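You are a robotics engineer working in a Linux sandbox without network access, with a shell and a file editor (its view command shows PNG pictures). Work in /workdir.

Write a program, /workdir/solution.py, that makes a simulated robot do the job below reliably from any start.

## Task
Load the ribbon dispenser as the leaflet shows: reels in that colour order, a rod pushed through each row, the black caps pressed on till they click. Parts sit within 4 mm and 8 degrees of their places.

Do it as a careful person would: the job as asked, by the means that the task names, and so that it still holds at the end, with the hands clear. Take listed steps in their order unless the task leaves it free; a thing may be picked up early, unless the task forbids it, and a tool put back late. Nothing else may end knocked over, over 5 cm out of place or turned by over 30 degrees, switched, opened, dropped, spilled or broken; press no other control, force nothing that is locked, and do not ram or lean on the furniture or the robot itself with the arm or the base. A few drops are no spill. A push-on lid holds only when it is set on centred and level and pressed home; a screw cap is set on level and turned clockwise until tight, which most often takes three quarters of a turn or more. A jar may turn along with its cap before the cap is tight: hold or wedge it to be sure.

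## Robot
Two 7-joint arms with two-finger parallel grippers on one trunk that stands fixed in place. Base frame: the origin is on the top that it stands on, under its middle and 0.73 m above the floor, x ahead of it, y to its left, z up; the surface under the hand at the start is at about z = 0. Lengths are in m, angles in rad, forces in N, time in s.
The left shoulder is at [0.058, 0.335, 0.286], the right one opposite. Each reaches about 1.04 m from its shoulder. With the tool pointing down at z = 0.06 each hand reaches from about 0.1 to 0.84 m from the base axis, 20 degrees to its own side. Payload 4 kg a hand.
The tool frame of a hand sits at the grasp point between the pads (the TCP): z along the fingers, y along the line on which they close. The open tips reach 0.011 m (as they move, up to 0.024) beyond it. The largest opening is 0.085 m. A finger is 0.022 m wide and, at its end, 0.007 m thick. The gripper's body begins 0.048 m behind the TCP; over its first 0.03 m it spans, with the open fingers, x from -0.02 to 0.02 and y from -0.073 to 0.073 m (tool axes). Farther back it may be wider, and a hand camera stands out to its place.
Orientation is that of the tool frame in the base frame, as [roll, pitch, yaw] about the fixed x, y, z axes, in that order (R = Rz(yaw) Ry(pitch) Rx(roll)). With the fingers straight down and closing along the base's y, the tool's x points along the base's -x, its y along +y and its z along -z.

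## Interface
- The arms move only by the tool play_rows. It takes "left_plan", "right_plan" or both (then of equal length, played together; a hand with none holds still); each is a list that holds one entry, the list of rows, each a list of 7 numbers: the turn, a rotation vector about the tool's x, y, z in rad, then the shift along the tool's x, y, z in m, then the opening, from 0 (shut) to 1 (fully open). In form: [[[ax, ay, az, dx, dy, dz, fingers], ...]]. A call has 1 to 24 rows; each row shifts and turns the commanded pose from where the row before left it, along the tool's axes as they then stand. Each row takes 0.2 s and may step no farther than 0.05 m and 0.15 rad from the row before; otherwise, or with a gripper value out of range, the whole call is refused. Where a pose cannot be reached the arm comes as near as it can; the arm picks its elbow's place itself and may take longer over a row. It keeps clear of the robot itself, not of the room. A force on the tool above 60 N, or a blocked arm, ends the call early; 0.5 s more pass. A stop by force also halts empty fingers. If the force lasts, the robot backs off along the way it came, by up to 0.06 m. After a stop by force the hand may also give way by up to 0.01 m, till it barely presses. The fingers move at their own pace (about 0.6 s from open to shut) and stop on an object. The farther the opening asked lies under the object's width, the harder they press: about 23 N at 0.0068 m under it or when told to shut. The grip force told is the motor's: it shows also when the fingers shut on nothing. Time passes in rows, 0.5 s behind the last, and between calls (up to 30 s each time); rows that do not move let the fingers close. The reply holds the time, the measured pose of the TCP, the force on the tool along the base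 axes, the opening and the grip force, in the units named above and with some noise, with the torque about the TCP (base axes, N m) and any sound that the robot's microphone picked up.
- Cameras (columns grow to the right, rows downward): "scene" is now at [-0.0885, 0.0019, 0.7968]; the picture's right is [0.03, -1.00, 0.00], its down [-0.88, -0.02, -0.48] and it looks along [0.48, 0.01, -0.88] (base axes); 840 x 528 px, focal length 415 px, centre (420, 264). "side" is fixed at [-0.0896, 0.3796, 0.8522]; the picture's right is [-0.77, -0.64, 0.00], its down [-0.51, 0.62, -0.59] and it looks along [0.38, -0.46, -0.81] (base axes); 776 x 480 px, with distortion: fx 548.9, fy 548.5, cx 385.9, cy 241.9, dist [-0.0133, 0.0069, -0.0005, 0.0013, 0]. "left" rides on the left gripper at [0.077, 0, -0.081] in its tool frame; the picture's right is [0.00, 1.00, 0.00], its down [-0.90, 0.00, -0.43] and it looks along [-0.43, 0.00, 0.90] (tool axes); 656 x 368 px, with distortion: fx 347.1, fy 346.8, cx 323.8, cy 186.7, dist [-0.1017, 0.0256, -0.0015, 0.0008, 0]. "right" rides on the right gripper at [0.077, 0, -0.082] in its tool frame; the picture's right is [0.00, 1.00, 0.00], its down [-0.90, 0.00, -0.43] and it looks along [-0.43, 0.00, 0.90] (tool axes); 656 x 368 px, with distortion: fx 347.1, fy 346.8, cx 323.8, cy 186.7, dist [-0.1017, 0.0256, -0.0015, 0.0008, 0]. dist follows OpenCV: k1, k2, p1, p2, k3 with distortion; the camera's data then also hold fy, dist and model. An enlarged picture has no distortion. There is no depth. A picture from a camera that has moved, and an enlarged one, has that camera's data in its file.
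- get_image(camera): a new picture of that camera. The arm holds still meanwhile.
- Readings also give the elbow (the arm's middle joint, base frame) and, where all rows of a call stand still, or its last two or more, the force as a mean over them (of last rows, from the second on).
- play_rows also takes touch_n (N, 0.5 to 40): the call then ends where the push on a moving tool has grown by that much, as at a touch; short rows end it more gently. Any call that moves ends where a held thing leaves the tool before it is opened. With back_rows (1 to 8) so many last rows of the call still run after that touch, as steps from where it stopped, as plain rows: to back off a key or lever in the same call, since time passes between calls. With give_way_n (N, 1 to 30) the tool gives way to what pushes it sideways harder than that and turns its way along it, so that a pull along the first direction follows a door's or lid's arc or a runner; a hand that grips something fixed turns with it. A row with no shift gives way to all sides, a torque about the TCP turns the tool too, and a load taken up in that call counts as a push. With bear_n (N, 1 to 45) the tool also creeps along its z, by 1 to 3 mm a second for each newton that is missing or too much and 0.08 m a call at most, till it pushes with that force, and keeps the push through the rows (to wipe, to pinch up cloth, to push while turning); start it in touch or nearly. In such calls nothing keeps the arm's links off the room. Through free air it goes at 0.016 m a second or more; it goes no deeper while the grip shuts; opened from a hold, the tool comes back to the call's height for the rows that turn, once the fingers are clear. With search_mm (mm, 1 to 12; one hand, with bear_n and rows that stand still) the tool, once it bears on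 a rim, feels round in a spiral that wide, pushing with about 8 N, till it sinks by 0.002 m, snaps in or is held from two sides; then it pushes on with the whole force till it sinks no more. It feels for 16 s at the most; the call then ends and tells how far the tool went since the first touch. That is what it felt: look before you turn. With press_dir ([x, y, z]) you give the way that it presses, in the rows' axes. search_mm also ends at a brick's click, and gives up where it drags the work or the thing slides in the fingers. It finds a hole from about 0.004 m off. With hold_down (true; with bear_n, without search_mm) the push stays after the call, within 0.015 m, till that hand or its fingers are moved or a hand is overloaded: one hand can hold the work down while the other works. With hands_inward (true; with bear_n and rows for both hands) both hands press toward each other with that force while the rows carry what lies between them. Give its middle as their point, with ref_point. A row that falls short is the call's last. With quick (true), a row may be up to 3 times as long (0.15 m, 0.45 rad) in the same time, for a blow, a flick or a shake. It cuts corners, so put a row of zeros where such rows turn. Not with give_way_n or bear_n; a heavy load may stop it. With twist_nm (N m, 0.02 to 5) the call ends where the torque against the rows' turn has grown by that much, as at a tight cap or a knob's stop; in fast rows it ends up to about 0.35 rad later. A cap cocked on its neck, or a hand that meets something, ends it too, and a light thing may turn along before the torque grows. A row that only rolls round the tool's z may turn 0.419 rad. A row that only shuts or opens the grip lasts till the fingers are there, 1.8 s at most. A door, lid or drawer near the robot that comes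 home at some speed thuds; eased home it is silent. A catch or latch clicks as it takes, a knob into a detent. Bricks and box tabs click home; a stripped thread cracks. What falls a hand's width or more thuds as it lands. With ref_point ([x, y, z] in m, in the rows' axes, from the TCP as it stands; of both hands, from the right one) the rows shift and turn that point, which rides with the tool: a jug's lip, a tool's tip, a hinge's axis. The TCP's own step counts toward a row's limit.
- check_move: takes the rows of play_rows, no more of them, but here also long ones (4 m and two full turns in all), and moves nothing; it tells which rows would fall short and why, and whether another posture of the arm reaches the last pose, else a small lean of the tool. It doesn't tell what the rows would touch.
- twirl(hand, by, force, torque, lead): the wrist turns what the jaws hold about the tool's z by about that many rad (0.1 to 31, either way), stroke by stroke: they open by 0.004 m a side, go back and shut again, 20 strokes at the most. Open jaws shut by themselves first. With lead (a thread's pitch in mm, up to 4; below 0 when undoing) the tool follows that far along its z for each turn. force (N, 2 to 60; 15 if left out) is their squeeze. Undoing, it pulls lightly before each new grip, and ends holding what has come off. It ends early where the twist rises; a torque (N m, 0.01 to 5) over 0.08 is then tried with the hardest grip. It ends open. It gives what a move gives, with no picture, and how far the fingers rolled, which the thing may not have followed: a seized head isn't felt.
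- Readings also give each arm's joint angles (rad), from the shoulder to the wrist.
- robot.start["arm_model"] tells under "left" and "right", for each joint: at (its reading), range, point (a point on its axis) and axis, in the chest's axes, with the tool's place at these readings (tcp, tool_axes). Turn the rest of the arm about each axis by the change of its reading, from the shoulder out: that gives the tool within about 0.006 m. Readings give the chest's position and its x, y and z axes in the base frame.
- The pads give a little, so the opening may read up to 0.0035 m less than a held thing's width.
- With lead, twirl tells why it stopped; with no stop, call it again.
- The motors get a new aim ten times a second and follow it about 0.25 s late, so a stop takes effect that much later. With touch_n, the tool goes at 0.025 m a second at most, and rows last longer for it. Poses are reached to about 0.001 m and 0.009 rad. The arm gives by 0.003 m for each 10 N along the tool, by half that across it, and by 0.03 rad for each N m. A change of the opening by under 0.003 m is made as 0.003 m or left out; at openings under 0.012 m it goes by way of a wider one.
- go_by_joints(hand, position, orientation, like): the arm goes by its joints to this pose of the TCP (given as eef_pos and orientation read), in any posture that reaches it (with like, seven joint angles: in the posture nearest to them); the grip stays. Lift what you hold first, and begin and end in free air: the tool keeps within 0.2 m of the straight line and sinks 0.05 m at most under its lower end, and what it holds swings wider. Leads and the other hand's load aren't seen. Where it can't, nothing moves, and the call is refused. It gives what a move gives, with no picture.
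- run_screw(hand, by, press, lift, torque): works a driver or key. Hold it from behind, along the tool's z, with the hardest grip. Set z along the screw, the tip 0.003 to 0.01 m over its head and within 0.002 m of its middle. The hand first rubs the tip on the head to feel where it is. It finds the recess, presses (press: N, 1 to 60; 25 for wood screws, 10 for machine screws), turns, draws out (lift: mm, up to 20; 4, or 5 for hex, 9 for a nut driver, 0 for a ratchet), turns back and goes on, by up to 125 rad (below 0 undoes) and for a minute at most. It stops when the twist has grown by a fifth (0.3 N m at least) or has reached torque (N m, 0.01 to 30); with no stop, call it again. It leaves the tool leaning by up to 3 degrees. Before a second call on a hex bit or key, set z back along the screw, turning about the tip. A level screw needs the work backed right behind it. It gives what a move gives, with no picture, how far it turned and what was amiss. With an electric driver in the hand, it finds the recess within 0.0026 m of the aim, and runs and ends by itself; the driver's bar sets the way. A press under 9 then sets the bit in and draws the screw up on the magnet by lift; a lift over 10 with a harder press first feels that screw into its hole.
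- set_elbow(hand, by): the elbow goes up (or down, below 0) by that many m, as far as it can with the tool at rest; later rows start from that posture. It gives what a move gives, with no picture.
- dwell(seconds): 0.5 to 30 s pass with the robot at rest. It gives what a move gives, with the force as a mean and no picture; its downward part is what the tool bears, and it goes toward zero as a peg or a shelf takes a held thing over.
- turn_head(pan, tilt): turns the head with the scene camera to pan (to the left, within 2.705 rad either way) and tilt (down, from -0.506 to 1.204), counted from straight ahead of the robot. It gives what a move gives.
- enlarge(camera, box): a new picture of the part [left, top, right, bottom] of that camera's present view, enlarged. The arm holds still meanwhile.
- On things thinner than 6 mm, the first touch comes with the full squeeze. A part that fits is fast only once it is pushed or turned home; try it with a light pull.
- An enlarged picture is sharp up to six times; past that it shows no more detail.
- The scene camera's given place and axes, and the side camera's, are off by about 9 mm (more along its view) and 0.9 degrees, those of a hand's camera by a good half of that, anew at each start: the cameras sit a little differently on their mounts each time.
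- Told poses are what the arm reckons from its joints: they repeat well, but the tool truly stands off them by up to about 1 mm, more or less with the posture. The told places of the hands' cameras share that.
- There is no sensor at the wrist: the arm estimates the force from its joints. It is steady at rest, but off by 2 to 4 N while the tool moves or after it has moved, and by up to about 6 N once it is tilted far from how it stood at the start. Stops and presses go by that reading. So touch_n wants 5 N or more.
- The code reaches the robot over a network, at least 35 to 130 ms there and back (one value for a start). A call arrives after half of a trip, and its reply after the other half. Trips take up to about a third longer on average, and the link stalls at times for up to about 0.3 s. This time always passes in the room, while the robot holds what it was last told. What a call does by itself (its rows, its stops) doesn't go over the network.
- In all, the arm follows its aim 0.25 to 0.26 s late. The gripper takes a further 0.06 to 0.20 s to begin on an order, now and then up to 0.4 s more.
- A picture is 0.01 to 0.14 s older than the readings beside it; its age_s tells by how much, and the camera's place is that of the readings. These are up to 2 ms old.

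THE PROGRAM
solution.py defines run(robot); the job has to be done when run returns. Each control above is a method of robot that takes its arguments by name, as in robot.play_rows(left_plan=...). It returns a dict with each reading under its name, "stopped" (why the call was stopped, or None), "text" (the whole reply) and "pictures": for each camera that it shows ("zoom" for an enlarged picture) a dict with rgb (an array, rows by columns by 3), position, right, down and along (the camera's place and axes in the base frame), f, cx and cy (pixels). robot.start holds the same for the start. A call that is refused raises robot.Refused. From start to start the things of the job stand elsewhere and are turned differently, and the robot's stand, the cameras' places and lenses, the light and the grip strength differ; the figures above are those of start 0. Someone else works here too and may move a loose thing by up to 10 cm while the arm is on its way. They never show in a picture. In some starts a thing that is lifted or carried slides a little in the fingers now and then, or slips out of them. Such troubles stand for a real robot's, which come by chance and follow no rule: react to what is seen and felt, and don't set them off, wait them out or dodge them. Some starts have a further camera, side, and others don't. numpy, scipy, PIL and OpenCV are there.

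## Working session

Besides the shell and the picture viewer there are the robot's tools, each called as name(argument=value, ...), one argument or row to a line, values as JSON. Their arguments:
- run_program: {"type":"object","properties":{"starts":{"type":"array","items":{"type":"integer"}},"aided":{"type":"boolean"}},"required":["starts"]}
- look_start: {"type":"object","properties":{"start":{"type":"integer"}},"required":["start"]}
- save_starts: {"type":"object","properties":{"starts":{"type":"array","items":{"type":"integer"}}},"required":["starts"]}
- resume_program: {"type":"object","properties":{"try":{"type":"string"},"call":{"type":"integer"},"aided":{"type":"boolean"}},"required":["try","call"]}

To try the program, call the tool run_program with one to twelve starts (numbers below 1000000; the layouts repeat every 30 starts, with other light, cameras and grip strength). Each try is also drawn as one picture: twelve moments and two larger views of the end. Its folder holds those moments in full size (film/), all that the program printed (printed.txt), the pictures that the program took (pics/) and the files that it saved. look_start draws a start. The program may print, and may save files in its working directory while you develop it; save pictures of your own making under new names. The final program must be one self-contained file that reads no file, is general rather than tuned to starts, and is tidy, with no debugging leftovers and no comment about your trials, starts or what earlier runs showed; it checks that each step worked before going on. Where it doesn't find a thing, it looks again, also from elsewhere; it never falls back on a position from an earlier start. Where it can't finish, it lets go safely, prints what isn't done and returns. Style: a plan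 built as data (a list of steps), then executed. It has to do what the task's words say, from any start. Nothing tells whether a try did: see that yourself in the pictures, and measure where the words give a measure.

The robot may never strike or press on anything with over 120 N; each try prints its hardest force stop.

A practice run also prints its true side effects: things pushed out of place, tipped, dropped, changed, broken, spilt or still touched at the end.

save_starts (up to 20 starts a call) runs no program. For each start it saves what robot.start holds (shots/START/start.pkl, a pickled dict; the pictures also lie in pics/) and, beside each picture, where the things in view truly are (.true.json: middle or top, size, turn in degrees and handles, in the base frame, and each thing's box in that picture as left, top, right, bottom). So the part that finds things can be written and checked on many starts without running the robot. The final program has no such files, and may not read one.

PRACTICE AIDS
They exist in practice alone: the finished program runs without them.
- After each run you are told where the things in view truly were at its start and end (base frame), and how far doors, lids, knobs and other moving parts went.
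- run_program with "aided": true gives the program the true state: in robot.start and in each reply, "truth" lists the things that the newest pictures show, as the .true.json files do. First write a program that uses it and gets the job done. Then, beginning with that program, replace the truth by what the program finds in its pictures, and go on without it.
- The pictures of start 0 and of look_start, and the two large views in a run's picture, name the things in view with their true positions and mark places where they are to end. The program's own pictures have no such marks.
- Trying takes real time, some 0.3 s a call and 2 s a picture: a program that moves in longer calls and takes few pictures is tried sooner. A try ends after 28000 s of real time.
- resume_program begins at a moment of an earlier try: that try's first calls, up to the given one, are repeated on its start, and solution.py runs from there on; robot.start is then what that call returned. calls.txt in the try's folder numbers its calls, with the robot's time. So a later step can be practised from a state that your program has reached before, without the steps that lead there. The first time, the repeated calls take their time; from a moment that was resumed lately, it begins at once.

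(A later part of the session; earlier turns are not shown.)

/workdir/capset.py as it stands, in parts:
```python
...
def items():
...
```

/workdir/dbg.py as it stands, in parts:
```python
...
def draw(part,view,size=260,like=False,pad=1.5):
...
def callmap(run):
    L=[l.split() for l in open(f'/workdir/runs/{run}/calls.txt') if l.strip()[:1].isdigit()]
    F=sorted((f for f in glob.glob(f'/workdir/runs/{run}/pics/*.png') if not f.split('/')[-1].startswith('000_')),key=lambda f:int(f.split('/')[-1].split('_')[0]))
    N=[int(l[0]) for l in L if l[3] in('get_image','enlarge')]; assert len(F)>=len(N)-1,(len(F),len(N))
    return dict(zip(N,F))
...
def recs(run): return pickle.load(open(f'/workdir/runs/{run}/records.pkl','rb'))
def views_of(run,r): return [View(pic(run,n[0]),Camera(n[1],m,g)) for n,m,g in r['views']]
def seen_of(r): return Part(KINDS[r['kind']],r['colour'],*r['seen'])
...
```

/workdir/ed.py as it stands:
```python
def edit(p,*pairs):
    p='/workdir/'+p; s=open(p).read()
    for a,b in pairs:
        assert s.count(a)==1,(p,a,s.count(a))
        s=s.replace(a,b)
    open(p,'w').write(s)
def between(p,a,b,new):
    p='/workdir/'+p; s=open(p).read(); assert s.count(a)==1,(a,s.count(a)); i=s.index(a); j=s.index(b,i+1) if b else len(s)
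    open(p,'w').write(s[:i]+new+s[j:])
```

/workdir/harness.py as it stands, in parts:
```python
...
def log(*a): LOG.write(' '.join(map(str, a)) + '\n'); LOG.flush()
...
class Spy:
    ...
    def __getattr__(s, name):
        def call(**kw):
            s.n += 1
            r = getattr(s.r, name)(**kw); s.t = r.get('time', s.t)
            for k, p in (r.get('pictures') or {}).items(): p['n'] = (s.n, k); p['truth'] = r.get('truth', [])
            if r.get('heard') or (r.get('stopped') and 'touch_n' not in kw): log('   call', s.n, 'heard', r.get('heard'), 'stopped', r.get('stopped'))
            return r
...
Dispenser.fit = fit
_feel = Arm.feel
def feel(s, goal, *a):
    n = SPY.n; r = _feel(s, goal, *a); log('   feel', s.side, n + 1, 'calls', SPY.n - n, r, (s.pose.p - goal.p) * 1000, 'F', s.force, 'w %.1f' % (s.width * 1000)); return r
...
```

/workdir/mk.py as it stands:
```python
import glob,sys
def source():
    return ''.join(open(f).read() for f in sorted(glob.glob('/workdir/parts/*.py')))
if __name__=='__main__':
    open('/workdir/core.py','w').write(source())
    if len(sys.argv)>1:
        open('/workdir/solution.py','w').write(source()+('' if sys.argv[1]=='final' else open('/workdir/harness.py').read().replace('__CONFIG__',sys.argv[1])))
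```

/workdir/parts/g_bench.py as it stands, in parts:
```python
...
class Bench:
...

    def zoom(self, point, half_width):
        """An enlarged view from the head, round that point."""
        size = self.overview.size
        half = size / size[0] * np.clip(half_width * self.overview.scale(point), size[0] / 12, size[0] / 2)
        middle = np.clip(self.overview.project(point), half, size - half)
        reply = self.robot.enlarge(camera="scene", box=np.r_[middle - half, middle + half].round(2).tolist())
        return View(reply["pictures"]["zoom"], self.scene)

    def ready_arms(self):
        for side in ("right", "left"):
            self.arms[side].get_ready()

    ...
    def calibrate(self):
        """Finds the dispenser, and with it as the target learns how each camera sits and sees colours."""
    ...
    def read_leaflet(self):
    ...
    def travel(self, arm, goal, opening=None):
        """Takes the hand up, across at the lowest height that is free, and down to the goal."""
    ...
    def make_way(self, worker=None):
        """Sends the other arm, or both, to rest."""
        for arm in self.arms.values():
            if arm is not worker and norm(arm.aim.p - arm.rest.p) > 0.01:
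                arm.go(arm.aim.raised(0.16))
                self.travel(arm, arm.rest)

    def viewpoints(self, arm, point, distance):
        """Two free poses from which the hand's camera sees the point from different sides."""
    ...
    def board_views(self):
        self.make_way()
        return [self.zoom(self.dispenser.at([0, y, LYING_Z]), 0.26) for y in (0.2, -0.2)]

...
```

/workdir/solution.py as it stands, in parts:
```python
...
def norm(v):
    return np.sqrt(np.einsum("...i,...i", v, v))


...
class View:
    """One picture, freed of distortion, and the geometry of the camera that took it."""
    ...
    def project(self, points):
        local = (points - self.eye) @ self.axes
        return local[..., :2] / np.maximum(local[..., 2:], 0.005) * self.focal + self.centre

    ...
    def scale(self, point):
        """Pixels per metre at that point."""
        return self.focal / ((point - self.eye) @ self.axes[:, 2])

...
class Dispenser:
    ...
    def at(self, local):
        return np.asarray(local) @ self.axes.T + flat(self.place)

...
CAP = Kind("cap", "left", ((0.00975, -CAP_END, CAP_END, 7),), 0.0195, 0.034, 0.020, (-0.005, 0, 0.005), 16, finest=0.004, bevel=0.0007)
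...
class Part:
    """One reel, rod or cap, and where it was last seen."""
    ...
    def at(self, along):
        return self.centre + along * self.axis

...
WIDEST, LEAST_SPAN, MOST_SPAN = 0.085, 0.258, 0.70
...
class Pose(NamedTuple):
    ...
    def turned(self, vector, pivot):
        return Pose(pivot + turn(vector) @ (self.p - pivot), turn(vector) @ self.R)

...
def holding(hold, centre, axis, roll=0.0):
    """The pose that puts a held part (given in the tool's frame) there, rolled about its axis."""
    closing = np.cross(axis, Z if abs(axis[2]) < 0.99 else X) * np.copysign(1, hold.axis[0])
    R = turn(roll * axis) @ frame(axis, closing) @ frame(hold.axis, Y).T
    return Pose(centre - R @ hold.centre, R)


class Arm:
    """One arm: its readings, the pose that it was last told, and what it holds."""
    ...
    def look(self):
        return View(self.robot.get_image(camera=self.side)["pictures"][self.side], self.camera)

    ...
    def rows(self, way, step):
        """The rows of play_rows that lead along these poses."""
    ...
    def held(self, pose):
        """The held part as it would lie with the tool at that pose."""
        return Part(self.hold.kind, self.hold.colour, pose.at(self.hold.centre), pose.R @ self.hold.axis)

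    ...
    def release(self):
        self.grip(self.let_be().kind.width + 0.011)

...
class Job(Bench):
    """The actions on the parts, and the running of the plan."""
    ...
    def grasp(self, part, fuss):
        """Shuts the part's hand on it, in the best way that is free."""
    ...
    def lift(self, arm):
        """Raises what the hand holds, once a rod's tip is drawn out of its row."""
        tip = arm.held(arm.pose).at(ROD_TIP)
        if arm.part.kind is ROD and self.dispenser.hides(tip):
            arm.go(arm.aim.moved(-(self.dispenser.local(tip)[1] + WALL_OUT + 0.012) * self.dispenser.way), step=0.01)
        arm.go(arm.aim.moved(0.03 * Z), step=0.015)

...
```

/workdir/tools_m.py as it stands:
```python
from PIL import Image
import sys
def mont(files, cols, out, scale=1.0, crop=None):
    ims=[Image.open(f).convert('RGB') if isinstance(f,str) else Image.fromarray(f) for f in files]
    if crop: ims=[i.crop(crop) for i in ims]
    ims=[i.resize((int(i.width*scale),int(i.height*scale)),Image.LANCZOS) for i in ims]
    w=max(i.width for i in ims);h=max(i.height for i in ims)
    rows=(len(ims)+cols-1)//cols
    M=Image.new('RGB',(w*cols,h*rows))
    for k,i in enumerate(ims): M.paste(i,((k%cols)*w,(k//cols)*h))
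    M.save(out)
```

```bash
cd /workdir && sed -n '/STEP black cap of the far/,$p' runs/017_start1/log.txt | grep -v 'shows_done.*\(reel\|rod\) True' | cut -c1-150 | head -60; echo; sed -n '/STEP black cap of the far/,$p' runs/017_start11/log.txt | grep -v 'shows_done.*\(reel\|rod\) True' | cut -c1-150 | head -22
```

```text
STEP black cap of the far row try 1 call 265 t 445.8 real 277 cpu 68
   sightings [266, 267] black cap 0.53[508 -84  33] 0.46[209 201  48] 0.46[209 149  45] 0.45[224 157  11]
   sightings [266, 267] black cap 0.54[496 -80  47] 0.45[214 205  35] 0.45[210 149  43] 0.40[287  28  22]
   inspect [269, 271] black cap score 0.33 at [526.7 -92.5  45.9] axis [-0.83, -0.24, -0.5] err [ 304.7 -246.5   23.9] true yaw 0.0 tilt 90
   inspect [273, 275] black cap score 0.50 at [221.8 209.3  20.9] axis [-0.02, -1.0, 0.02] err [-0.2  0.3 -1.1] true yaw 0.0 tilt 90
PRINT black cap of the far row: the fingers can't get at the black cap
   fit [278] scene 0.65 [335.1  30.5   2.8] 
STEP black cap of the far row try 2 call 279 t 487.9 real 317 cpu 90
   inspect [281, 283] black cap score 0.53 at [222.  208.8  21.1] axis [-0.0, -1.0, 0.04] err [ 0.  -0.2 -0.9] true yaw 0.0 tilt 90
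   feel left 286 calls 1 True [-0.1 -2.1  2.1] F [ 1.5 -4.2  7.5] w 34.3
   fit [289] scene 0.07 [334.6  30.3   7.1] ([0.335, 0.031, 0.036], -90.0)
   fit [289] scene 0.11 [348.1  30.2  13. ] ([0.335, 0.031, 0.036], -90.0)
PRINT black cap of the far row: the black cap needs a better grip
   feel left 292 calls 3 False [-0.2 -1.  10.5] F [ 1.8 -0.2  3.1] w 19.2
   fit [299] scene 0.65 [335.1  30.6   2.7] 
STEP black cap of the far row try 3 call 300 t 537.4 real 357 cpu 103
   inspect [302, 304] black cap score 0.35 at [ 353.1 -177.    19.3] axis [-0.71, -0.71, 0.04] err [-0.9  1.  -2.7] true yaw -44.0 tilt 90
   sightings [304] black cap 0.44[ 354 -176   15] 0.31[ 209 -134   14]
   inspect [306, 308] black cap score 0.36 at [ 353.4 -177.2   19.4] axis [-0.73, -0.68, 0.03] err [-0.6  0.8 -2.6] true yaw -44.0 tilt 90
   sightings [311, 312] black cap 0.59[ 355 -178   20] 0.51[207 148  51] 0.45[222 156  15] 0.40[285  35  27]
   sightings [311, 312] black cap 0.59[ 362 -181    8] 0.49[209 149  46] 0.44[222 156  15] 0.40[283  35  32]
   inspect [314, 316] black cap score 0.36 at [ 353.3 -177.3   19.8] axis [-0.7, -0.72, 0.01] err [-0.7  0.7 -2.2] true yaw -44.0 tilt 90
   inspect [318, 320] black cap score 0.48 at [222.  154.1  20.1] axis [-0.04, -1.0, 0.04] err [-0.   0.1 -1.9] true yaw 0.0 tilt 90
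   feel left 323 calls 3 False [ -0.3 -16.   16.7] F [ 2.2 -0.3  2.7] w 34.3
PRINT black cap of the far row: something is in the way to the black cap
   fit [329] scene 0.65 [335.1  30.4   2.7] 
STEP black cap of the far row try 4 call 330 t 612.9 real 412 cpu 130
   inspect [332, 334] black cap score 0.49 at [221.8 154.3  19.8] axis [-0.03, -1.0, 0.06] err [-0.2  0.3 -2.2] true yaw 0.0 tilt 90
   feel left 337 calls 3 False [ -0.8 -14.1  16.1] F [1.8 1.1 1.7] w 34.3
PRINT black cap of the far row: something is in the way to the black cap
   fit [343] scene 0.65 [335.1  30.6   2.8] 
STEP black cap of the far row try 5 call 344 t 646.7 real 442 cpu 142
   inspect [346, 348] black cap score 0.49 at [221.8 154.5  19.9] axis [-0.01, -1.0, 0.02] err [-0.2  0.5 -2.1] true yaw 0.0 tilt 90
   sightings [348] black cap 0.46[274  97  28] 0.40[221 156  16] 0.29[280 190  24] 0.28[323 182  32]
   inspect [350, 352] black cap score 0.37 at [296.7  71.3  16.1] axis [-0.03, -0.96, -0.28] err [ 74.7 -82.7  -5.9] true yaw 0.0 tilt 90
   sightings [355, 356] black cap 0.60[ 360 -180   12] 0.55[510 -84  31] 0.48[208 148  49] 0.39[287  36  23]
   sightings [355, 356] black cap 0.60[ 357 -179   16] 0.45[210 149  45] 0.41[270 -15  16] 0.39[285  35  28]
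   inspect [358, 360] black cap score 0.34 at [ 353.4 -177.1   19.3] axis [-0.74, -0.67, -0.0] err [-0.6  0.9 -2.7] true yaw -44.0 tilt 90
   inspect [362, 364] black cap score 0.38 at [222.8 154.6  20.8] axis [1.0, -0.01, -0.08] err [ 0.8  0.6 -1.2] true yaw 0.0 tilt 90
   inspect [366, 368] black cap score 0.37 at [297.3 -25.9  34.5] axis [0.04, 0.97, 0.25] err [-56.7 152.1  12.5] true yaw -44.0 tilt 90
   sightings [369, 370, 371, 372, 373, 374] black cap 0.60[ 361 -181    9] 0.60[ 698 -719   16] 0.57[ 678 -702   34] 0.52[210 150  45]
   inspect [376, 378] black cap score 0.37 at [ 353.4 -177.4   19.9] axis [-0.71, -0.7, 0.04] err [-0.6  0.6 -2.1] true yaw -44.0 tilt 90
   sightings [380] black cap 0.50[226 153  36] 0.36[307  25  20] 0.35[336  83  32] 0.35[282  67  21]
   inspect [382, 384] black cap score 0.48 at [221.8 154.1  19.6] axis [-0.04, -1.0, 0.05] err [-0.2  0.1 -2.4] true yaw 0.0 tilt 90
   inspect [386, 388] black cap score 0.36 at [284.8  10.1  19. ] axis [0.07, 0.97, 0.24] err [  62.8 -143.9   -3. ] true yaw 0.0 tilt 90
   inspect [390, 392] black cap score 0.32 at [336.6  83.   18.7] axis [-0.99, 0.0, -0.14] err [114.6 -71.   -3.3] true yaw 0.0 tilt 90
   sightings [394] black cap 0.51[ 211 -133   15] 0.49[ 211 -230   17] 0.48[ 356 -176   17] 0.43[-31  61  46]
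   inspect [396, 398] black cap score 0.36 at [ 210.8 -131.3    2.3] axis [-1.0, 0.07, -0.05] err [-143.2   46.7  -19.7] true yaw -44.0 tilt 90
   inspect [400, 402] black cap score 0.33 at [ 211.7 -225.1    7.3] axis [0.03, -0.79, -0.61] err [-142.3  -47.1  -14.7] true yaw -44.0 tilt 90
   inspect [404, 406] black cap score 0.35 at [ 353.4 -177.7   20.6] axis [-0.72, -0.69, 0.01] err [-0.6  0.3 -1.4] true yaw -44.0 tilt 90
   sightings [408] black cap 0.34[328 318  20] 0.33[329 344  38] 0.33[284 298  26] 0.33[301 323  36]
   inspect [410, 412] black cap score 0.25 at [328.  313.3  11.5] axis [-0.99, -0.01, -0.16] err [106.  159.3 -10.5] true yaw 0.0 tilt 90
   inspect [414, 416] black cap score 0.27 at [327.7 343.7  16.7] axis [0.01, 0.97, 0.24] err [105.7 189.7  -5.3] true yaw 0.0 tilt 90
   inspect [418, 420] black cap score 0.24 at [283.7 291.   21.5] axis [0.9, 0.05, -0.42] err [ 61.7 137.   -0.5] true yaw 0.0 tilt 90
   sightings [422] black cap 0.50[ 353 -173   10] 0.37[ 353 -190   43]
   inspect [424, 426] black cap score 0.34 at [ 353.3 -177.7   20.1] axis [-0.69, -0.72, -0.01] err [-0.7  0.3 -1.9] true yaw -44.0 tilt 90
   inspect [428, 430] black cap score 0.37 at [ 353.1 -177.2   20. ] axis [-0.7, -0.71, 0.05] err [-0.9  0.8 -2. ] true yaw -44.0 tilt 90
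   sightings [432] black cap 0.45[332 -68  14] 0.35[298  25  22] 0.34[377 -44  32] 0.34[313  88  13]
   inspect [434, 436] black cap score 0.30 at [314.6 -64.   33.7] axis [-0.03, -0.87, -0.5] err [-39.4 114.   11.7] true yaw -44.0 tilt 90
   inspect [438, 440] black cap score 0.36 at [286.3  16.8  -0.5] axis [-0.24, 0.96, 0.16] err [  64.3 -137.2  -22.5] true yaw 0.0 tilt 90

STEP black cap of the far row try 1 call 226 t 383.4 real 231 cpu 52
   sightings [227, 228] black cap 0.48[161 101  42] 0.47[162 155  40] 0.38[235 -16  25] 0.36[410  75  49]
   sightings [227, 228] black cap 0.50[159 153  49] 0.48[161 101  42] 0.43[169 160  21] 0.39[231 -16  36]
   inspect [230, 232] black cap score 0.55 at [171.8 159.9  19.7] axis [-0.03, -1.0, 0.07] err [-0.2  0.9 -2.3] true yaw 0.0 tilt 90
PRINT black cap of the far row: the fingers can't get at the black cap
   fit [235] scene 0.59 [284.8 -18.8   3.3] 
STEP black cap of the far row try 2 call 236 t 411.8 real 260 cpu 70
   inspect [238, 240] black cap score 0.55 at [171.7 159.7  21.1] axis [0.03, -1.0, 0.06] err [-0.3  0.7 -0.9] true yaw 0.0 tilt 90
PRINT black cap of the far row: the fingers can't get at the black cap
   fit [244] scene 0.60 [284.8 -18.8   3.7] 
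STEP black cap of the far row try 3 call 245 t 435.6 real 281 cpu 81
   inspect [247, 249] black cap score 0.55 at [171.9 159.7  21.2] axis [-0.0, -1.0, 0.06] err [-0.1  0.7 -0.8] true yaw 0.0 tilt 90
   sightings [249] black cap 0.61[171 104  20] 0.43[171 160  20] 0.32[232 182  32] 0.31[231 135  23]
PRINT black cap of the far row: the left arm fell short of its aim
   fit [253] scene 0.58 [284.8 -18.8   3.5] 
STEP black cap of the far row try 4 call 254 t 459.8 real 304 cpu 93
   inspect [256, 258] black cap score 0.55 at [171.8 159.6  21.3] axis [-0.0, -1.0, 0.06] err [-0.2  0.6 -0.7] true yaw 0.0 tilt 90
   sightings [258] black cap 0.61[172 104  22] 0.43[172 160  20] 0.29[223 134  37]
PRINT black cap of the far row: the left arm fell short of its aim
   fit [262] scene 0.62 [284.8 -18.8   3.5] 
STEP black cap of the far row try 5 call 263 t 484.4 real 328 cpu 104
   inspect [265, 267] black cap score 0.54 at [171.7 159.8  21. ] axis [0.01, -1.0, 0.05] err [-0.3  0.8 -1. ] true yaw 0.0 tilt 90
```

View /workdir/runs/017_start1/film.png

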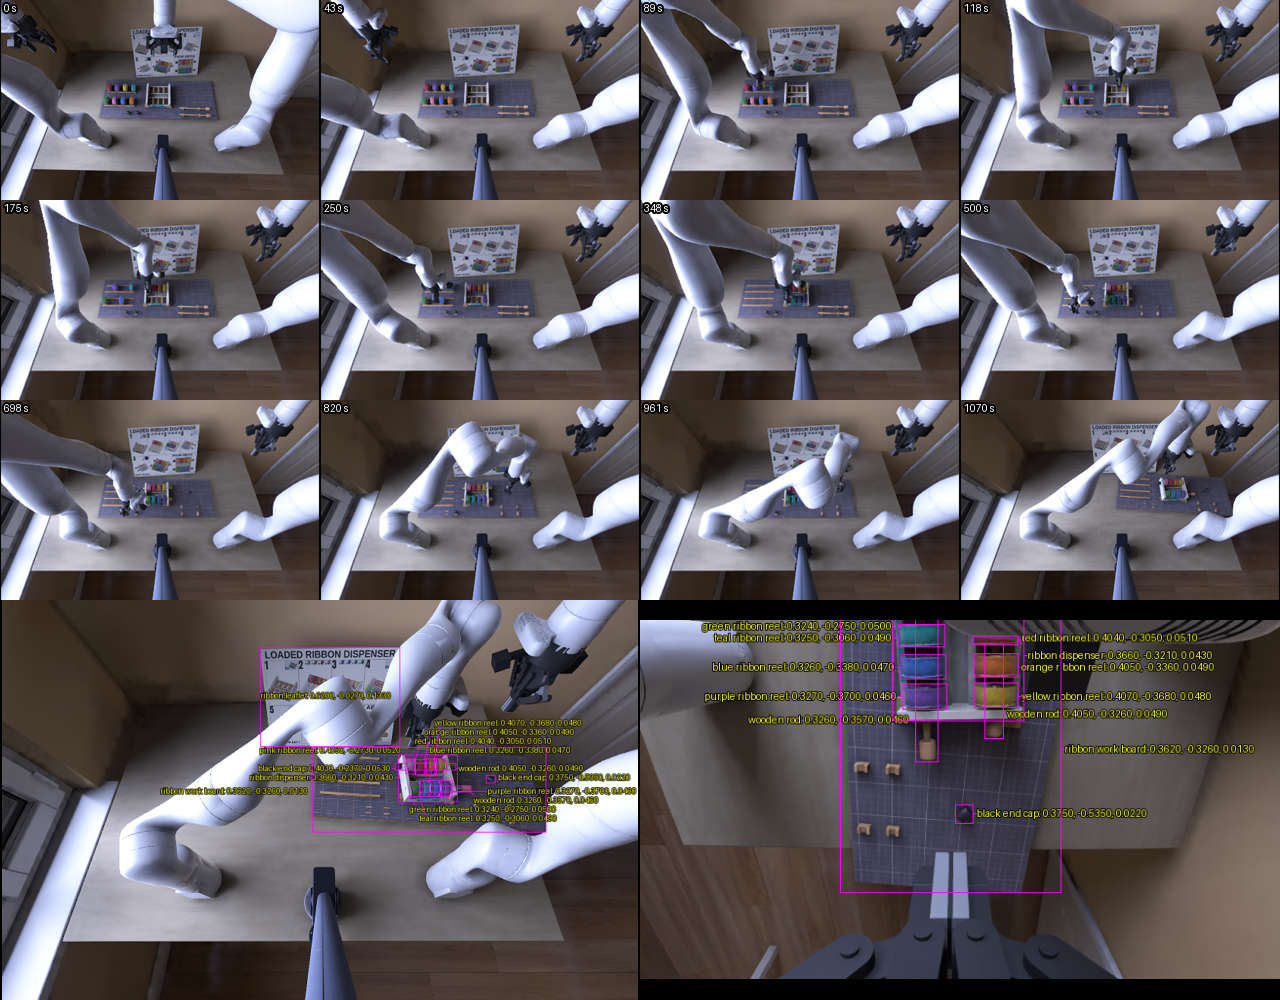

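```bash
cd /workdir && sed -n '/STEP black cap of the far row try 6/,$p' runs/017_start1/log.txt | grep -v 'shows_done.*\(reel\|rod\) True' | cut -c1-150 | head -40; ls runs/017_start1; tail -22 runs/017_start1/calls.txt | cut -c1-200
```

```text
STEP black cap of the far row try 6 call 487 t 934.6 real 699 cpu 214
   sightings [488, 489] black cap 0.61[ 360 -180   12] 0.57[492 -80  53] 0.46[208 148  51] 0.44[223 156  12]
   sightings [488, 489] black cap 0.61[ 357 -179   17] 0.44[209 149  46] 0.41[220 155  21] 0.40[291  36  15]
   inspect [491, 493] black cap score 0.34 at [ 353.2 -177.5   20.3] axis [-0.73, -0.69, 0.03] err [-0.8  0.5 -1.7] true yaw -44.0 tilt 90
   inspect [495, 497] black cap score 0.48 at [222.1 154.6  19. ] axis [-0.01, -1.0, 0.03] err [ 0.1  0.6 -3. ] true yaw 0.0 tilt 90
   feel left 500 calls 1 True [ 0.2  0.1 -0.4] F [ 1.7 -0.4 -0.6] w 33.5
   fit [503] scene 0.59 [335.1  30.5   2.1] ([0.335, 0.031, 0.036], -90.0)
   feel right 506 calls 1 True [-1.3  0.3  0.2] F [-0.6 -1.   1.6] w 0.0
   feel right 507 calls 1 True [-0.7 -5.   0.1] F [-0.5 -2.2  1.2] w 0.0
   check_hold [508] black cap score 0.45 at [374.5 133.5  42. ] axis [0.0, -1.0, 0.05] err [-0.5  1.5 -3. ] true yaw -11.0 tilt 89
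   feel left 510 calls 5 True [-0.1  7.  -0. ] F [ 1.  -1.  -0.6] w 19.7
   squeeze 2 False 0.6 -2.7 gap 212.5
   squeeze 2 False 0.7 -3.9 gap 208.0
   squeeze 2 False 2.7 -3.8 gap 204.8
   squeeze 2 False 5.7 -6.7 gap 204.3
   squeeze 2 False 8.8 -10.1 gap 203.7
   squeeze 2 False 12.2 -13.7 gap 203.5
   call 521 heard snap stopped None
   squeeze 2 True 15.4 -16.9 gap 202.3
   squeeze -14 False -7.2 -1.3 gap 211.2
PRINT black cap of the far row: the right arm fell short of its aim
   fit [530] scene 0.64 [334.8  30.4   4.8] 
STEP black cap of the far row try 7 call 531 t 1021.6 real 807 cpu 234
   inspect [533, 535] black cap score 0.42 at [374.8 119.8  40.6] axis [-0.0, 0.95, 0.31] err [-0.2  5.8 -0.4] true yaw 0.0 tilt 90
   feel left 538 calls 1 True [-0.   0.4 -0.7] F [ 0.7 -0.5  0.6] w 34.3
   fit [541] scene 0.03 [334.4  29.4  10.5] ([0.335, 0.033, 0.048], -89.0)
   fit [541] scene 0.03 [334.7  29.7   5.7] ([0.335, 0.033, 0.048], -89.0)
PRINT black cap of the far row: the black cap needs a better grip
PRINT Once more: the left arm fell short of its aim
PRINT Once more: the left arm fell short of its aim
   feel left 548 calls 5 False [ 1.   1.7 92.4] F [ 1.2  1.  -3.1] w 19.2
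PRINT Stopped: the left arm fell short of its aim
PRINT Not done: black cap of the far row, black cap of the near row
END calls 555 t 1069.9 real 876
calls.txt
film
film.png
log.txt
pics
printed.txt
records.pkl
solution.py
534 1037.8 s play_rows
535 1038.0 s get_image
536 1043.4 s play_rows
537 1044.2 s play_rows
538 1046.2 s play_rows
539 1047.4 s play_rows
540 1048.4 s play_rows
541 1048.5 s enlarge
542 1049.7 s play_rows
543 1055.3 s play_rows
544 1056.3 s play_rows
545 1057.3 s play_rows
546 1060.6 s play_rows
547 1061.6 s play_rows
548 1062.7 s play_rows
549 1063.5 s play_rows
550 1064.8 s play_rows
551 1065.6 s play_rows
552 1066.7 s play_rows
553 1067.9 s play_rows
554 1069.1 s play_rows
555 1069.9 s play_rows
```

```bash
cd /workdir && python3 - <<'E'
from dbg import *
run='017_start1'; ims=[]
for r in recs(run):
    if r['kind']=='cap' and r['views'][0][0][0] in(302,533,362,508,350,386):
        s=seen_of(r)
        for v in (views_of(run,r)*2)[:2]: ims+=[draw(s,v,145,pad=1.8),np.clip(cv2.resize(np.zeros((2,2,3)),(1,1)),0,0)][:1]+[draw(s,v,145,like=True,pad=1.8)]
mont(ims,8,'v/a.png')
E
```

```text
(no output)
```

View /workdir/v/a.png

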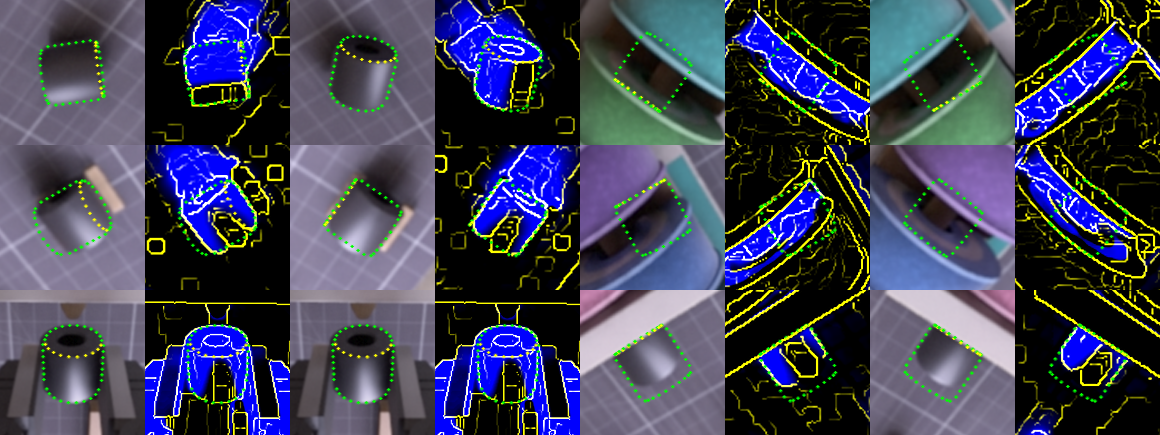

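```bash
cd /workdir && python3 - <<'E'
from ed import *
between('parts/g_bench.py',"    def zoom(self","    def ready_arms",'''    def zoom(self, point, half_width, wide=None):
        """An enlarged view round that point, by the camera of the wide view or else from the head."""
        wide = wide or self.overview
        half = wide.size * np.clip(half_width * wide.scale(point) / wide.size[0], 1 / 12, 1 / 2)
        middle = np.clip(wide.project(point), half, wide.size - half)
        reply = self.robot.enlarge(camera=wide.camera.name, box=np.r_[middle - half, middle + half].round(2).tolist())
        return View(reply["pictures"]["zoom"], wide.camera)

''')
edit('harness.py',("            if r.get('heard')","            s.text = r.get('text')\n            if r.get('heard')"),
("_feel = Arm.feel\n","""_arrived = Arm.arrived
def arrived(s, reply, goal, free):
    try: return _arrived(s, reply, goal, free)
    except Trouble as t:
        log('   TROUBLE call', SPY.n, t, 'goal', goal.p * 1000, 'off', (s.pose.p - goal.p) * 1000, 'joints', np.round(reply[s.side + '_joint angles'], 2).tolist(), reply['text'][:300].split('time:')[0]); raise
Arm.arrived = arrived
_feel = Arm.feel
"""))
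E
cat > collect2.py <<'E'

def _run(robot):
    job = Job(robot); job.ready_arms(); job.calibrate(); job.read_leaflet(); arm = job.arms['left']; D = job.dispenser; OUT = []
    g = np.random.default_rng(int(robot.start['pictures']['scene']['rgb'].sum() % 1000))
    def raw(v): return dict(rgb=np.uint8(v.rgb), position=v.told_eye, right=v.told_axes[:, 0], down=v.told_axes[:, 1], along=v.told_axes[:, 2], f=v.focal, cx=v.centre[0] + .5, cy=v.centre[1] + .5)
    def keep(tag, point, views): OUT.append(dict(tag=tag, point=point, views=[(raw(v), v.camera.name) for v in views], truth=[t for v in views for t in v.truth if 'cap' in t['name']], pose=tuple(arm.pose)))
    def views_at(tag, point):
        vs = []
        for pose in job.viewpoints(arm, point, 0.175):
            try: job.travel(arm, pose, WIDEST)
            except Trouble as t:
                r = robot.check_move(left_plan=[arm.rows([pose], 1)]); log(tag, {k: v for k, v in r.items() if k != 'pictures'})
            vs.append(job.zoom(point, 0.055, arm.look()))
        keep(tag, point, vs); return vs
    def caps():
        job.make_way(); vs = job.board_views(); keep('board', None, vs); return [np.array(t['centre']) for v in vs for t in v.truth if 'cap' in t['name']]
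    for tag, p in (('false', (-.082, -.165, .02)), ('false', (-.043, .237, .02))): views_at(tag, D.at(p))
    for p, to in (((-.113, .124, .022), (.04, -.2, .07)), ((-.113, .179, .022), (-.02 + .2 * g.random(), .42, .05))):
        p = D.at(p); views_at('cradle', p + g.normal(size=3) * .003)
        job.parts = [cap := Part(CAP, 'black', p, -D.way)]; job.grasp(cap, 0); job.lift(arm)
        keep('hand', None, [job.zoom(arm.held(arm.pose).centre, 0.04, arm.look())])
        pose = holding(arm.hold, D.at(to), -D.way); job.travel(arm, pose.turned(np.array([*g.normal(size=2) * .3, g.uniform(-1, 1)]), pose.p)); arm.release(); job.parts = []
    seen = []
    for p in caps():
        if all(norm(p - q) > .005 for q in seen): seen.append(p); views_at('dropped', p + g.normal(size=3) * .003)
    pickle.dump(dict(items=OUT, cams={c.name: (c.mount, c.grey) for c in (job.scene, arm.camera)}, place=D.place), open('caps.pkl', 'wb'))
E
python3 mk.py '{}'; cat collect2.py >> solution.py
```

```text
(no output)
```

run_program(
  starts=[11,15,16,17,18,20],
  aided=true,
)

```text
start 11: the program ran to its end; ended at 144 s after 92 calls; force stops 0; side effects: none; picture: runs/018_start11/film.png
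truly, at the start (base frame, m): green ribbon reel middle [0.242, 0.296, 0.036], turned 0.0 degrees; teal ribbon reel middle [0.337, 0.14, 0.036], turned 0.0 degrees; blue ribbon reel middle [0.242, 0.192, 0.036], turned 0.0 degrees; purple ribbon reel middle [0.337, 0.244, 0.036], turned 0.0 degrees; wooden rod middle [0.203, -0.238, 0.027], turned -157.0 degrees; pink ribbon reel middle [0.242, 0.244, 0.036], turned 0.0 degrees; red ribbon reel middle [0.337, 0.296, 0.036], turned 0.0 degrees; orange ribbon reel middle [0.242, 0.14, 0.036], turned 0.0 degrees; yellow ribbon reel middle [0.337, 0.192, 0.036], turned 0.0 degrees; wooden rod middle [0.161, -0.238, 0.027], turned -157.0 degrees; black end cap middle [0.172, 0.104, 0.022], turned 0.0 degrees; black end cap middle [0.172, 0.159, 0.022], turned 0.0 degrees; ribbon leaflet middle [0.532, -0.029, 0.133], turned -89.0 degrees; ribbon dispenser middle [0.285, -0.02, 0.036], turned -90.0 degrees; ribbon work board middle [0.275, -0.02, 0.013], turned -90.0 degrees
truly, at the end (base frame, m): green ribbon reel middle [0.242, 0.296, 0.036], turned 0.0 degrees; teal ribbon reel middle [0.337, 0.14, 0.036], turned 0.0 degrees; blue ribbon reel middle [0.242, 0.192, 0.036], turned 0.0 degrees; purple ribbon reel middle [0.337, 0.244, 0.036], turned 0.0 degrees; wooden rod middle [0.203, -0.238, 0.027], turned -158.0 degrees; pink ribbon reel middle [0.242, 0.244, 0.036], turned 0.0 degrees; red ribbon reel middle [0.337, 0.296, 0.036], turned 0.0 degrees; orange ribbon reel middle [0.242, 0.14, 0.036], turned 0.0 degrees; yellow ribbon reel middle [0.337, 0.192, 0.036], turned 0.0 degrees; wooden rod middle [0.161, -0.238, 0.027], turned -158.0 degrees; black end cap middle [0.309, -0.221, 0.022], turned 143.0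 degrees; black end cap middle [0.396, 0.437, 0.01], turned -10.0 degrees

start 15: the program ran to its end; ended at 143 s after 92 calls; force stops 0; side effects: none; picture: runs/018_start15/film.png
truly, at the start (base frame, m): green ribbon reel middle [0.292, 0.246, 0.036], turned 0.0 degrees; teal ribbon reel middle [0.387, 0.09, 0.036], turned 0.0 degrees; blue ribbon reel middle [0.292, 0.142, 0.036], turned 0.0 degrees; purple ribbon reel middle [0.387, 0.194, 0.036], turned 0.0 degrees; wooden rod middle [0.253, -0.287, 0.027], turned -157.0 degrees; pink ribbon reel middle [0.292, 0.194, 0.036], turned 0.0 degrees; red ribbon reel middle [0.387, 0.246, 0.036], turned 0.0 degrees; orange ribbon reel middle [0.292, 0.09, 0.036], turned 0.0 degrees; yellow ribbon reel middle [0.387, 0.142, 0.036], turned 0.0 degrees; wooden rod middle [0.211, -0.288, 0.027], turned -157.0 degrees; black end cap middle [0.222, 0.054, 0.022], turned 0.0 degrees; black end cap middle [0.222, 0.109, 0.022], turned 0.0 degrees; ribbon leaflet middle [0.597, -0.027, 0.133], turned -84.0 degrees; ribbon dispenser middle [0.335, -0.07, 0.036], turned -90.0 degrees; ribbon work board middle [0.325, -0.07, 0.013], turned -90.0 degrees
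truly, at the end (base frame, m): green ribbon reel middle [0.292, 0.246, 0.036], turned 0.0 degrees; teal ribbon reel middle [0.387, 0.09, 0.036], turned 0.0 degrees; blue ribbon reel middle [0.292, 0.142, 0.036], turned 0.0 degrees; purple ribbon reel middle [0.387, 0.194, 0.036], turned 0.0 degrees; wooden rod middle [0.253, -0.287, 0.027], turned -158.0 degrees; pink ribbon reel middle [0.292, 0.194, 0.036], turned 0.0 degrees; red ribbon reel middle [0.387, 0.246, 0.036], turned 0.0 degrees; orange ribbon reel middle [0.292, 0.09, 0.036], turned 0.0 degrees; yellow ribbon reel middle [0.387, 0.142, 0.036], turned 0.0 degrees; wooden rod middle [0.211, -0.288, 0.027], turned -158.0 degrees; black end cap middle [0.409, -0.264, 0.022], turned -167.0 degrees; black end cap middle [0.361, 0.297, 0.009], turned 139.0 degrees; ribbon dispenser middle [0.335, -0.07, 0.036], turned -90.0 degrees; ribbon work board middle [0.325, -0.07, 0.013], turned -90.0 degrees; ribbon leaflet middle [0.597, -0.027, 0.133], turned -84.0 degrees

start 16: the program ran to its end; ended at 124 s after 76 calls; force stops 0; side effects: rb cap1 is still touched; picture: runs/018_start16/film.png
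truly, at the start (base frame, m): green ribbon reel middle [0.242, 0.296, 0.036], turned 0.0 degrees; teal ribbon reel middle [0.337, 0.14, 0.036], turned 0.0 degrees; blue ribbon reel middle [0.242, 0.192, 0.036], turned 0.0 degrees; purple ribbon reel middle [0.337, 0.244, 0.036], turned 0.0 degrees; wooden rod middle [0.203, -0.238, 0.027], turned -157.0 degrees; pink ribbon reel middle [0.242, 0.244, 0.036], turned 0.0 degrees; red ribbon reel middle [0.337, 0.296, 0.036], turned 0.0 degrees; orange ribbon reel middle [0.242, 0.14, 0.036], turned 0.0 degrees; yellow ribbon reel middle [0.337, 0.192, 0.036], turned 0.0 degrees; wooden rod middle [0.161, -0.238, 0.027], turned -157.0 degrees; black end cap middle [0.172, 0.104, 0.022], turned 0.0 degrees; black end cap middle [0.172, 0.159, 0.022], turned 0.0 degrees; ribbon leaflet middle [0.551, -0.022, 0.133], turned -91.0 degrees; ribbon dispenser middle [0.285, -0.02, 0.036], turned -90.0 degrees; ribbon work board middle [0.275, -0.02, 0.013], turned -90.0 degrees
truly, at the end (base frame, m): green ribbon reel middle [0.242, 0.296, 0.036], turned 0.0 degrees; teal ribbon reel middle [0.337, 0.14, 0.036], turned 0.0 degrees; blue ribbon reel middle [0.242, 0.192, 0.036], turned 0.0 degrees; purple ribbon reel middle [0.337, 0.244, 0.036], turned 0.0 degrees; wooden rod middle [0.203, -0.238, 0.027], turned -158.0 degrees; pink ribbon reel middle [0.242, 0.244, 0.036], turned 0.0 degrees; red ribbon reel middle [0.337, 0.296, 0.036], turned 0.0 degrees; orange ribbon reel middle [0.242, 0.14, 0.036], turned 0.0 degrees; yellow ribbon reel middle [0.337, 0.192, 0.036], turned 0.0 degrees; wooden rod middle [0.161, -0.238, 0.027], turned -158.0 degrees; black end cap middle [0.311, -0.224, 0.022], turned 177.0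 degrees; black end cap middle [0.317, 0.4, 0.069], turned 10.0 degrees; ribbon work board middle [0.275, -0.02, 0.013], turned -90.0 degrees; ribbon dispenser middle [0.285, -0.02, 0.036], turned -90.0 degrees
]), pose.p)); arm.release(); job.parts = []
                                                ~~~~~~~~~~^^^^^^^^^^^^^^^^^^^^^^^^^^^^^^^^^^^^^^^^^^^^^^^^^^^^^^^^^^^^^^^^^^^^^^^^^^^^^^^^
  File "solution.py", line 1553, in travel
    _travel(s, arm, goal, opening)
    ~~~~~~~^^^^^^^^^^^^^^^^^^^^^^^
  File "solution.py", line 998, in travel
    arm.go(*across, goal, step=CARRY_STEP if arm.part else 0.04, opening=opening)
    ~~~~~~^^^^^^^^^^^^^^^^^^^^^^^^^^^^^^^^^^^^^^^^^^^^^^^^^^^^^^^^^^^^^^^^^^^^^^^
  File "solution.py", line 806, in go
    done = self.arrived(reply, way[-1], free and not touch)
  File "solution.py", line 1525, in arrived
    try: return _arrived(s, reply, goal, free)
                ~~~~~~~~^^^^^^^^^^^^^^^^^^^^^^
  File "solution.py", line 795, in arrived
    raise Trouble(f"the {self.side} arm fell short of its aim")
<run_path>.Trouble: the left arm fell short of its aim

start 17: the program ran to its end; ended at 40 s after 19 calls; force stops 0; side effects: none; picture: runs/018_start17/film.png
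truly, at the start (base frame, m): green ribbon reel middle [0.242, 0.296, 0.036], turned 0.0 degrees; teal ribbon reel middle [0.337, 0.14, 0.036], turned 0.0 degrees; blue ribbon reel middle [0.242, 0.192, 0.036], turned 0.0 degrees; purple ribbon reel middle [0.337, 0.244, 0.036], turned 0.0 degrees; wooden rod middle [0.203, -0.238, 0.027], turned -157.0 degrees; pink ribbon reel middle [0.242, 0.244, 0.036], turned 0.0 degrees; red ribbon reel middle [0.337, 0.296, 0.036], turned 0.0 degrees; orange ribbon reel middle [0.242, 0.14, 0.036], turned 0.0 degrees; yellow ribbon reel middle [0.337, 0.192, 0.036], turned 0.0 degrees; wooden rod middle [0.161, -0.238, 0.027], turned -157.0 degrees; black end cap middle [0.172, 0.104, 0.022], turned 0.0 degrees; black end cap middle [0.172, 0.159, 0.022], turned 0.0 degrees; ribbon leaflet middle [0.553, 0.059, 0.133], turned -90.0 degrees; ribbon dispenser middle [0.285, -0.02, 0.036], turned -90.0 degrees; ribbon work board middle [0.275, -0.02, 0.013], turned -90.0 degrees
truly, at the end (base frame, m): green ribbon reel middle [0.242, 0.296, 0.036], turned 0.0 degrees; teal ribbon reel middle [0.337, 0.14, 0.036], turned 0.0 degrees; blue ribbon reel middle [0.242, 0.192, 0.036], turned 0.0 degrees; purple ribbon reel middle [0.337, 0.244, 0.036], turned 0.0 degrees; wooden rod middle [0.203, -0.238, 0.027], turned -157.0 degrees; pink ribbon reel middle [0.242, 0.244, 0.036], turned 0.0 degrees; red ribbon reel middle [0.337, 0.296, 0.036], turned 0.0 degrees; orange ribbon reel middle [0.242, 0.14, 0.036], turned 0.0 degrees; yellow ribbon reel middle [0.337, 0.192, 0.036], turned 0.0 degrees; wooden rod middle [0.161, -0.238, 0.027], turned -157.0 degrees; black end cap middle [0.172, 0.104, 0.022], turned 0.0 degrees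; black end cap middle [0.172, 0.159, 0.022], turned 0.0 degrees; ribbon dispenser middle [0.285, -0.02, 0.036], turned -90.0 degrees; ribbon work board middle [0.275, -0.02, 0.013], turned -90.0 degrees; ribbon leaflet middle [0.553, 0.059, 0.133], turned -90.0 degrees
Traceback (most recent call last):
  File "solution.py", line 1572, in run
    try: _run(SPY)
         ~~~~^^^^^
  File "solution.py", line 1578, in _run
    job = Job(robot); job.ready_arms(); job.calibrate(); job.read_leaflet(); arm = job.arms['left']; D = job.dispenser; OUT = []
                                        ~~~~~~~~~~~~~^^
  File "solution.py", line 948, in calibrate
    right, self.dispenser = [self.calibrate_hand(self.arms[side]) for side in ("right", "left")]
                             ~~~~~~~~~~~~~~~~~~~^^^^^^^^^^^^^^^^^
  File "solution.py", line 938, in calibrate_hand
    raise Trouble(f"the {arm.side} camera's views of the dispenser don't agree")
<run_path>.Trouble: the right camera's views of the dispenser don't agree

start 18: the program ran to its end; ended at 130 s after 92 calls; force stops 0; side effects: none; picture: runs/018_start18/film.png
truly, at the start (base frame, m): green ribbon reel middle [0.292, 0.246, 0.036], turned 0.0 degrees; teal ribbon reel middle [0.387, 0.09, 0.036], turned 0.0 degrees; blue ribbon reel middle [0.292, 0.142, 0.036], turned 0.0 degrees; purple ribbon reel middle [0.387, 0.194, 0.036], turned 0.0 degrees; wooden rod middle [0.253, -0.287, 0.027], turned -157.0 degrees; pink ribbon reel middle [0.292, 0.194, 0.036], turned 0.0 degrees; red ribbon reel middle [0.387, 0.246, 0.036], turned 0.0 degrees; orange ribbon reel middle [0.292, 0.09, 0.036], turned 0.0 degrees; yellow ribbon reel middle [0.387, 0.142, 0.036], turned 0.0 degrees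; wooden rod middle [0.211, -0.288, 0.027], turned -157.0 degrees; black end cap middle [0.222, 0.054, 0.022], turned 0.0 degrees; black end cap middle [0.222, 0.109, 0.022], turned 0.0 degrees; ribbon leaflet middle [0.586, -0.096, 0.133], turned -93.0 degrees; ribbon dispenser middle [0.335, -0.07, 0.036], turned -90.0 degrees; ribbon work board middle [0.325, -0.07, 0.013], turned -90.0 degrees
truly, at the end (base frame, m): green ribbon reel middle [0.292, 0.246, 0.036], turned 0.0 degrees; teal ribbon reel middle [0.387, 0.09, 0.036], turned 0.0 degrees; blue ribbon reel middle [0.292, 0.142, 0.036], turned 0.0 degrees; purple ribbon reel middle [0.387, 0.194, 0.036], turned 0.0 degrees; wooden rod middle [0.253, -0.288, 0.027], turned -160.0 degrees; pink ribbon reel middle [0.292, 0.194, 0.036], turned 0.0 degrees; red ribbon reel middle [0.387, 0.246, 0.036], turned 0.0 degrees; orange ribbon reel middle [0.292, 0.09, 0.036], turned 0.0 degrees; yellow ribbon reel middle [0.387, 0.142, 0.036], turned 0.0 degrees; wooden rod middle [0.211, -0.288, 0.027], turned -160.0 degrees; black end cap middle [0.36, -0.274, 0.022], turned 135.0 degrees; black end cap middle [0.452, 0.296, 0.009], turned 24.0 degrees; ribbon dispenser middle [0.335, -0.07, 0.036], turned -90.0 degrees; ribbon work board middle [0.325, -0.07, 0.013], turned -90.0 degrees; ribbon leaflet middle [0.586, -0.096, 0.133], turned -93.0 degrees

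start 20: the program ran to its end; ended at 139 s after 92 calls; force stops 0; side effects: none; picture: runs/018_start20/film.png
truly, at the start (base frame, m): green ribbon reel middle [0.292, 0.346, 0.036], turned 0.0 degrees; teal ribbon reel middle [0.387, 0.19, 0.036], turned 0.0 degrees; blue ribbon reel middle [0.292, 0.242, 0.036], turned 0.0 degrees; purple ribbon reel middle [0.387, 0.294, 0.036], turned 0.0 degrees; wooden rod middle [0.253, -0.188, 0.027], turned -157.0 degrees; pink ribbon reel middle [0.292, 0.294, 0.036], turned 0.0 degrees; red ribbon reel middle [0.387, 0.346, 0.036], turned 0.0 degrees; orange ribbon reel middle [0.292, 0.19, 0.036], turned 0.0 degrees; yellow ribbon reel middle [0.387, 0.242, 0.036], turned 0.0 degrees; wooden rod middle [0.211, -0.188, 0.027], turned -157.0 degrees; black end cap middle [0.222, 0.154, 0.022], turned 0.0 degrees; black end cap middle [0.222, 0.209, 0.022], turned 0.0 degrees; ribbon dispenser middle [0.335, 0.03, 0.036], turned -90.0 degrees; ribbon work board middle [0.325, 0.03, 0.013], turned -90.0 degrees; ribbon leaflet middle [0.587, 0.106, 0.133], turned -88.0 degrees
truly, at the end (base frame, m): green ribbon reel middle [0.292, 0.346, 0.036], turned 0.0 degrees; teal ribbon reel middle [0.387, 0.19, 0.036], turned 0.0 degrees; blue ribbon reel middle [0.292, 0.242, 0.036], turned 0.0 degrees; purple ribbon reel middle [0.387, 0.294, 0.036], turned 0.0 degrees; wooden rod middle [0.253, -0.188, 0.027], turned -158.0 degrees; pink ribbon reel middle [0.292, 0.294, 0.036], turned 0.0 degrees; red ribbon reel middle [0.387, 0.346, 0.036], turned 0.0 degrees; orange ribbon reel middle [0.292, 0.19, 0.036], turned 0.0 degrees; yellow ribbon reel middle [0.387, 0.242, 0.036], turned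 0.0 degrees; wooden rod middle [0.211, -0.188, 0.027], turned -158.0 degrees; black end cap middle [0.377, -0.146, 0.021], turned 37.0 degrees; black end cap middle [0.418, 0.512, 0.01], turned 25.0 degrees; ribbon leaflet middle [0.587, 0.106, 0.133], turned -88.0 degrees
```

```bash
cd /workdir && grep -h 'TROUBLE\|^false\|^cradle\|^dropped' runs/018_*/log.txt | cut -c1-600; cat runs/018_start17/log.txt | head -4 | cut -c1-150; for s in 11 15 16 18 20; do grep -h ' fit ' runs/018_start$s/log.txt | awk '{printf "%s ", $0}' | sed 's/(\[[^)]*)//g; s/  */ /g; s/\[[0-9, ]*\]//g' | cut -c1-220; echo; done; python3 - <<'E'
from dbg import *
cm=callmap('018_start17'); mont(list(cm.values()),3,'v/a.png',.55)
E
```

```text
   TROUBLE call 76 the left arm fell short of its aim goal [318.4 401.8  70. ] off [ 0.3  0.3 19. ] joints [0.4, 0.36, 0.91, 2.53, -0.98, 0.41, -2.36] 
   fit [8] scene 0.44 [292.5   0.2   2. ] 
   fit [11, 13, 15, 17, 19] right 0.34 [285.6  12.1  -7.5] ([0.285, -0.02, 0.036], -90.0)
PRINT Traceback (most recent call last):
  File "solution.py", line 1572, in run
 fit  scene 0.61 [300.7 -13.1 6.3] fit  right 0.71 [284.4 -18.4 2. ] fit  left 0.83 [284.8 -19.1 2. ] fit  scene 0.75 [284.8 -19.1 2. ] 

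 fit  scene 0.69 [336.5 -54.3 0.7] fit  right 0.65 [334.3 -69.3 2.2] fit  left 0.80 [334.5 -69.8 1.1] fit  scene 0.83 [334.6 -69.8 0.1] 

 fit  scene 0.44 [289.7 -13.8 3.6] fit  right 0.70 [284.4 -19.5 2. ] fit  left 0.82 [283.8 -20.3 -1.7] fit  scene 0.84 [283.8 -20.4 -2. ] 

 fit  scene 0.71 [336.4 -50.4 7.7] fit  right 0.75 [334.7 -68.5 2.5] fit  left 0.70 [333.9 -69.3 -3. ] fit  scene 0.83 [334. -69.4 -2.2] 

 fit  scene 0.72 [340.3 35.6 11.8] fit  right 0.63 [336. 30.4 -5.5] fit  left 0.80 [337.2 30. 0.1] fit  scene 0.86 [337. 30. 0.1] 
```

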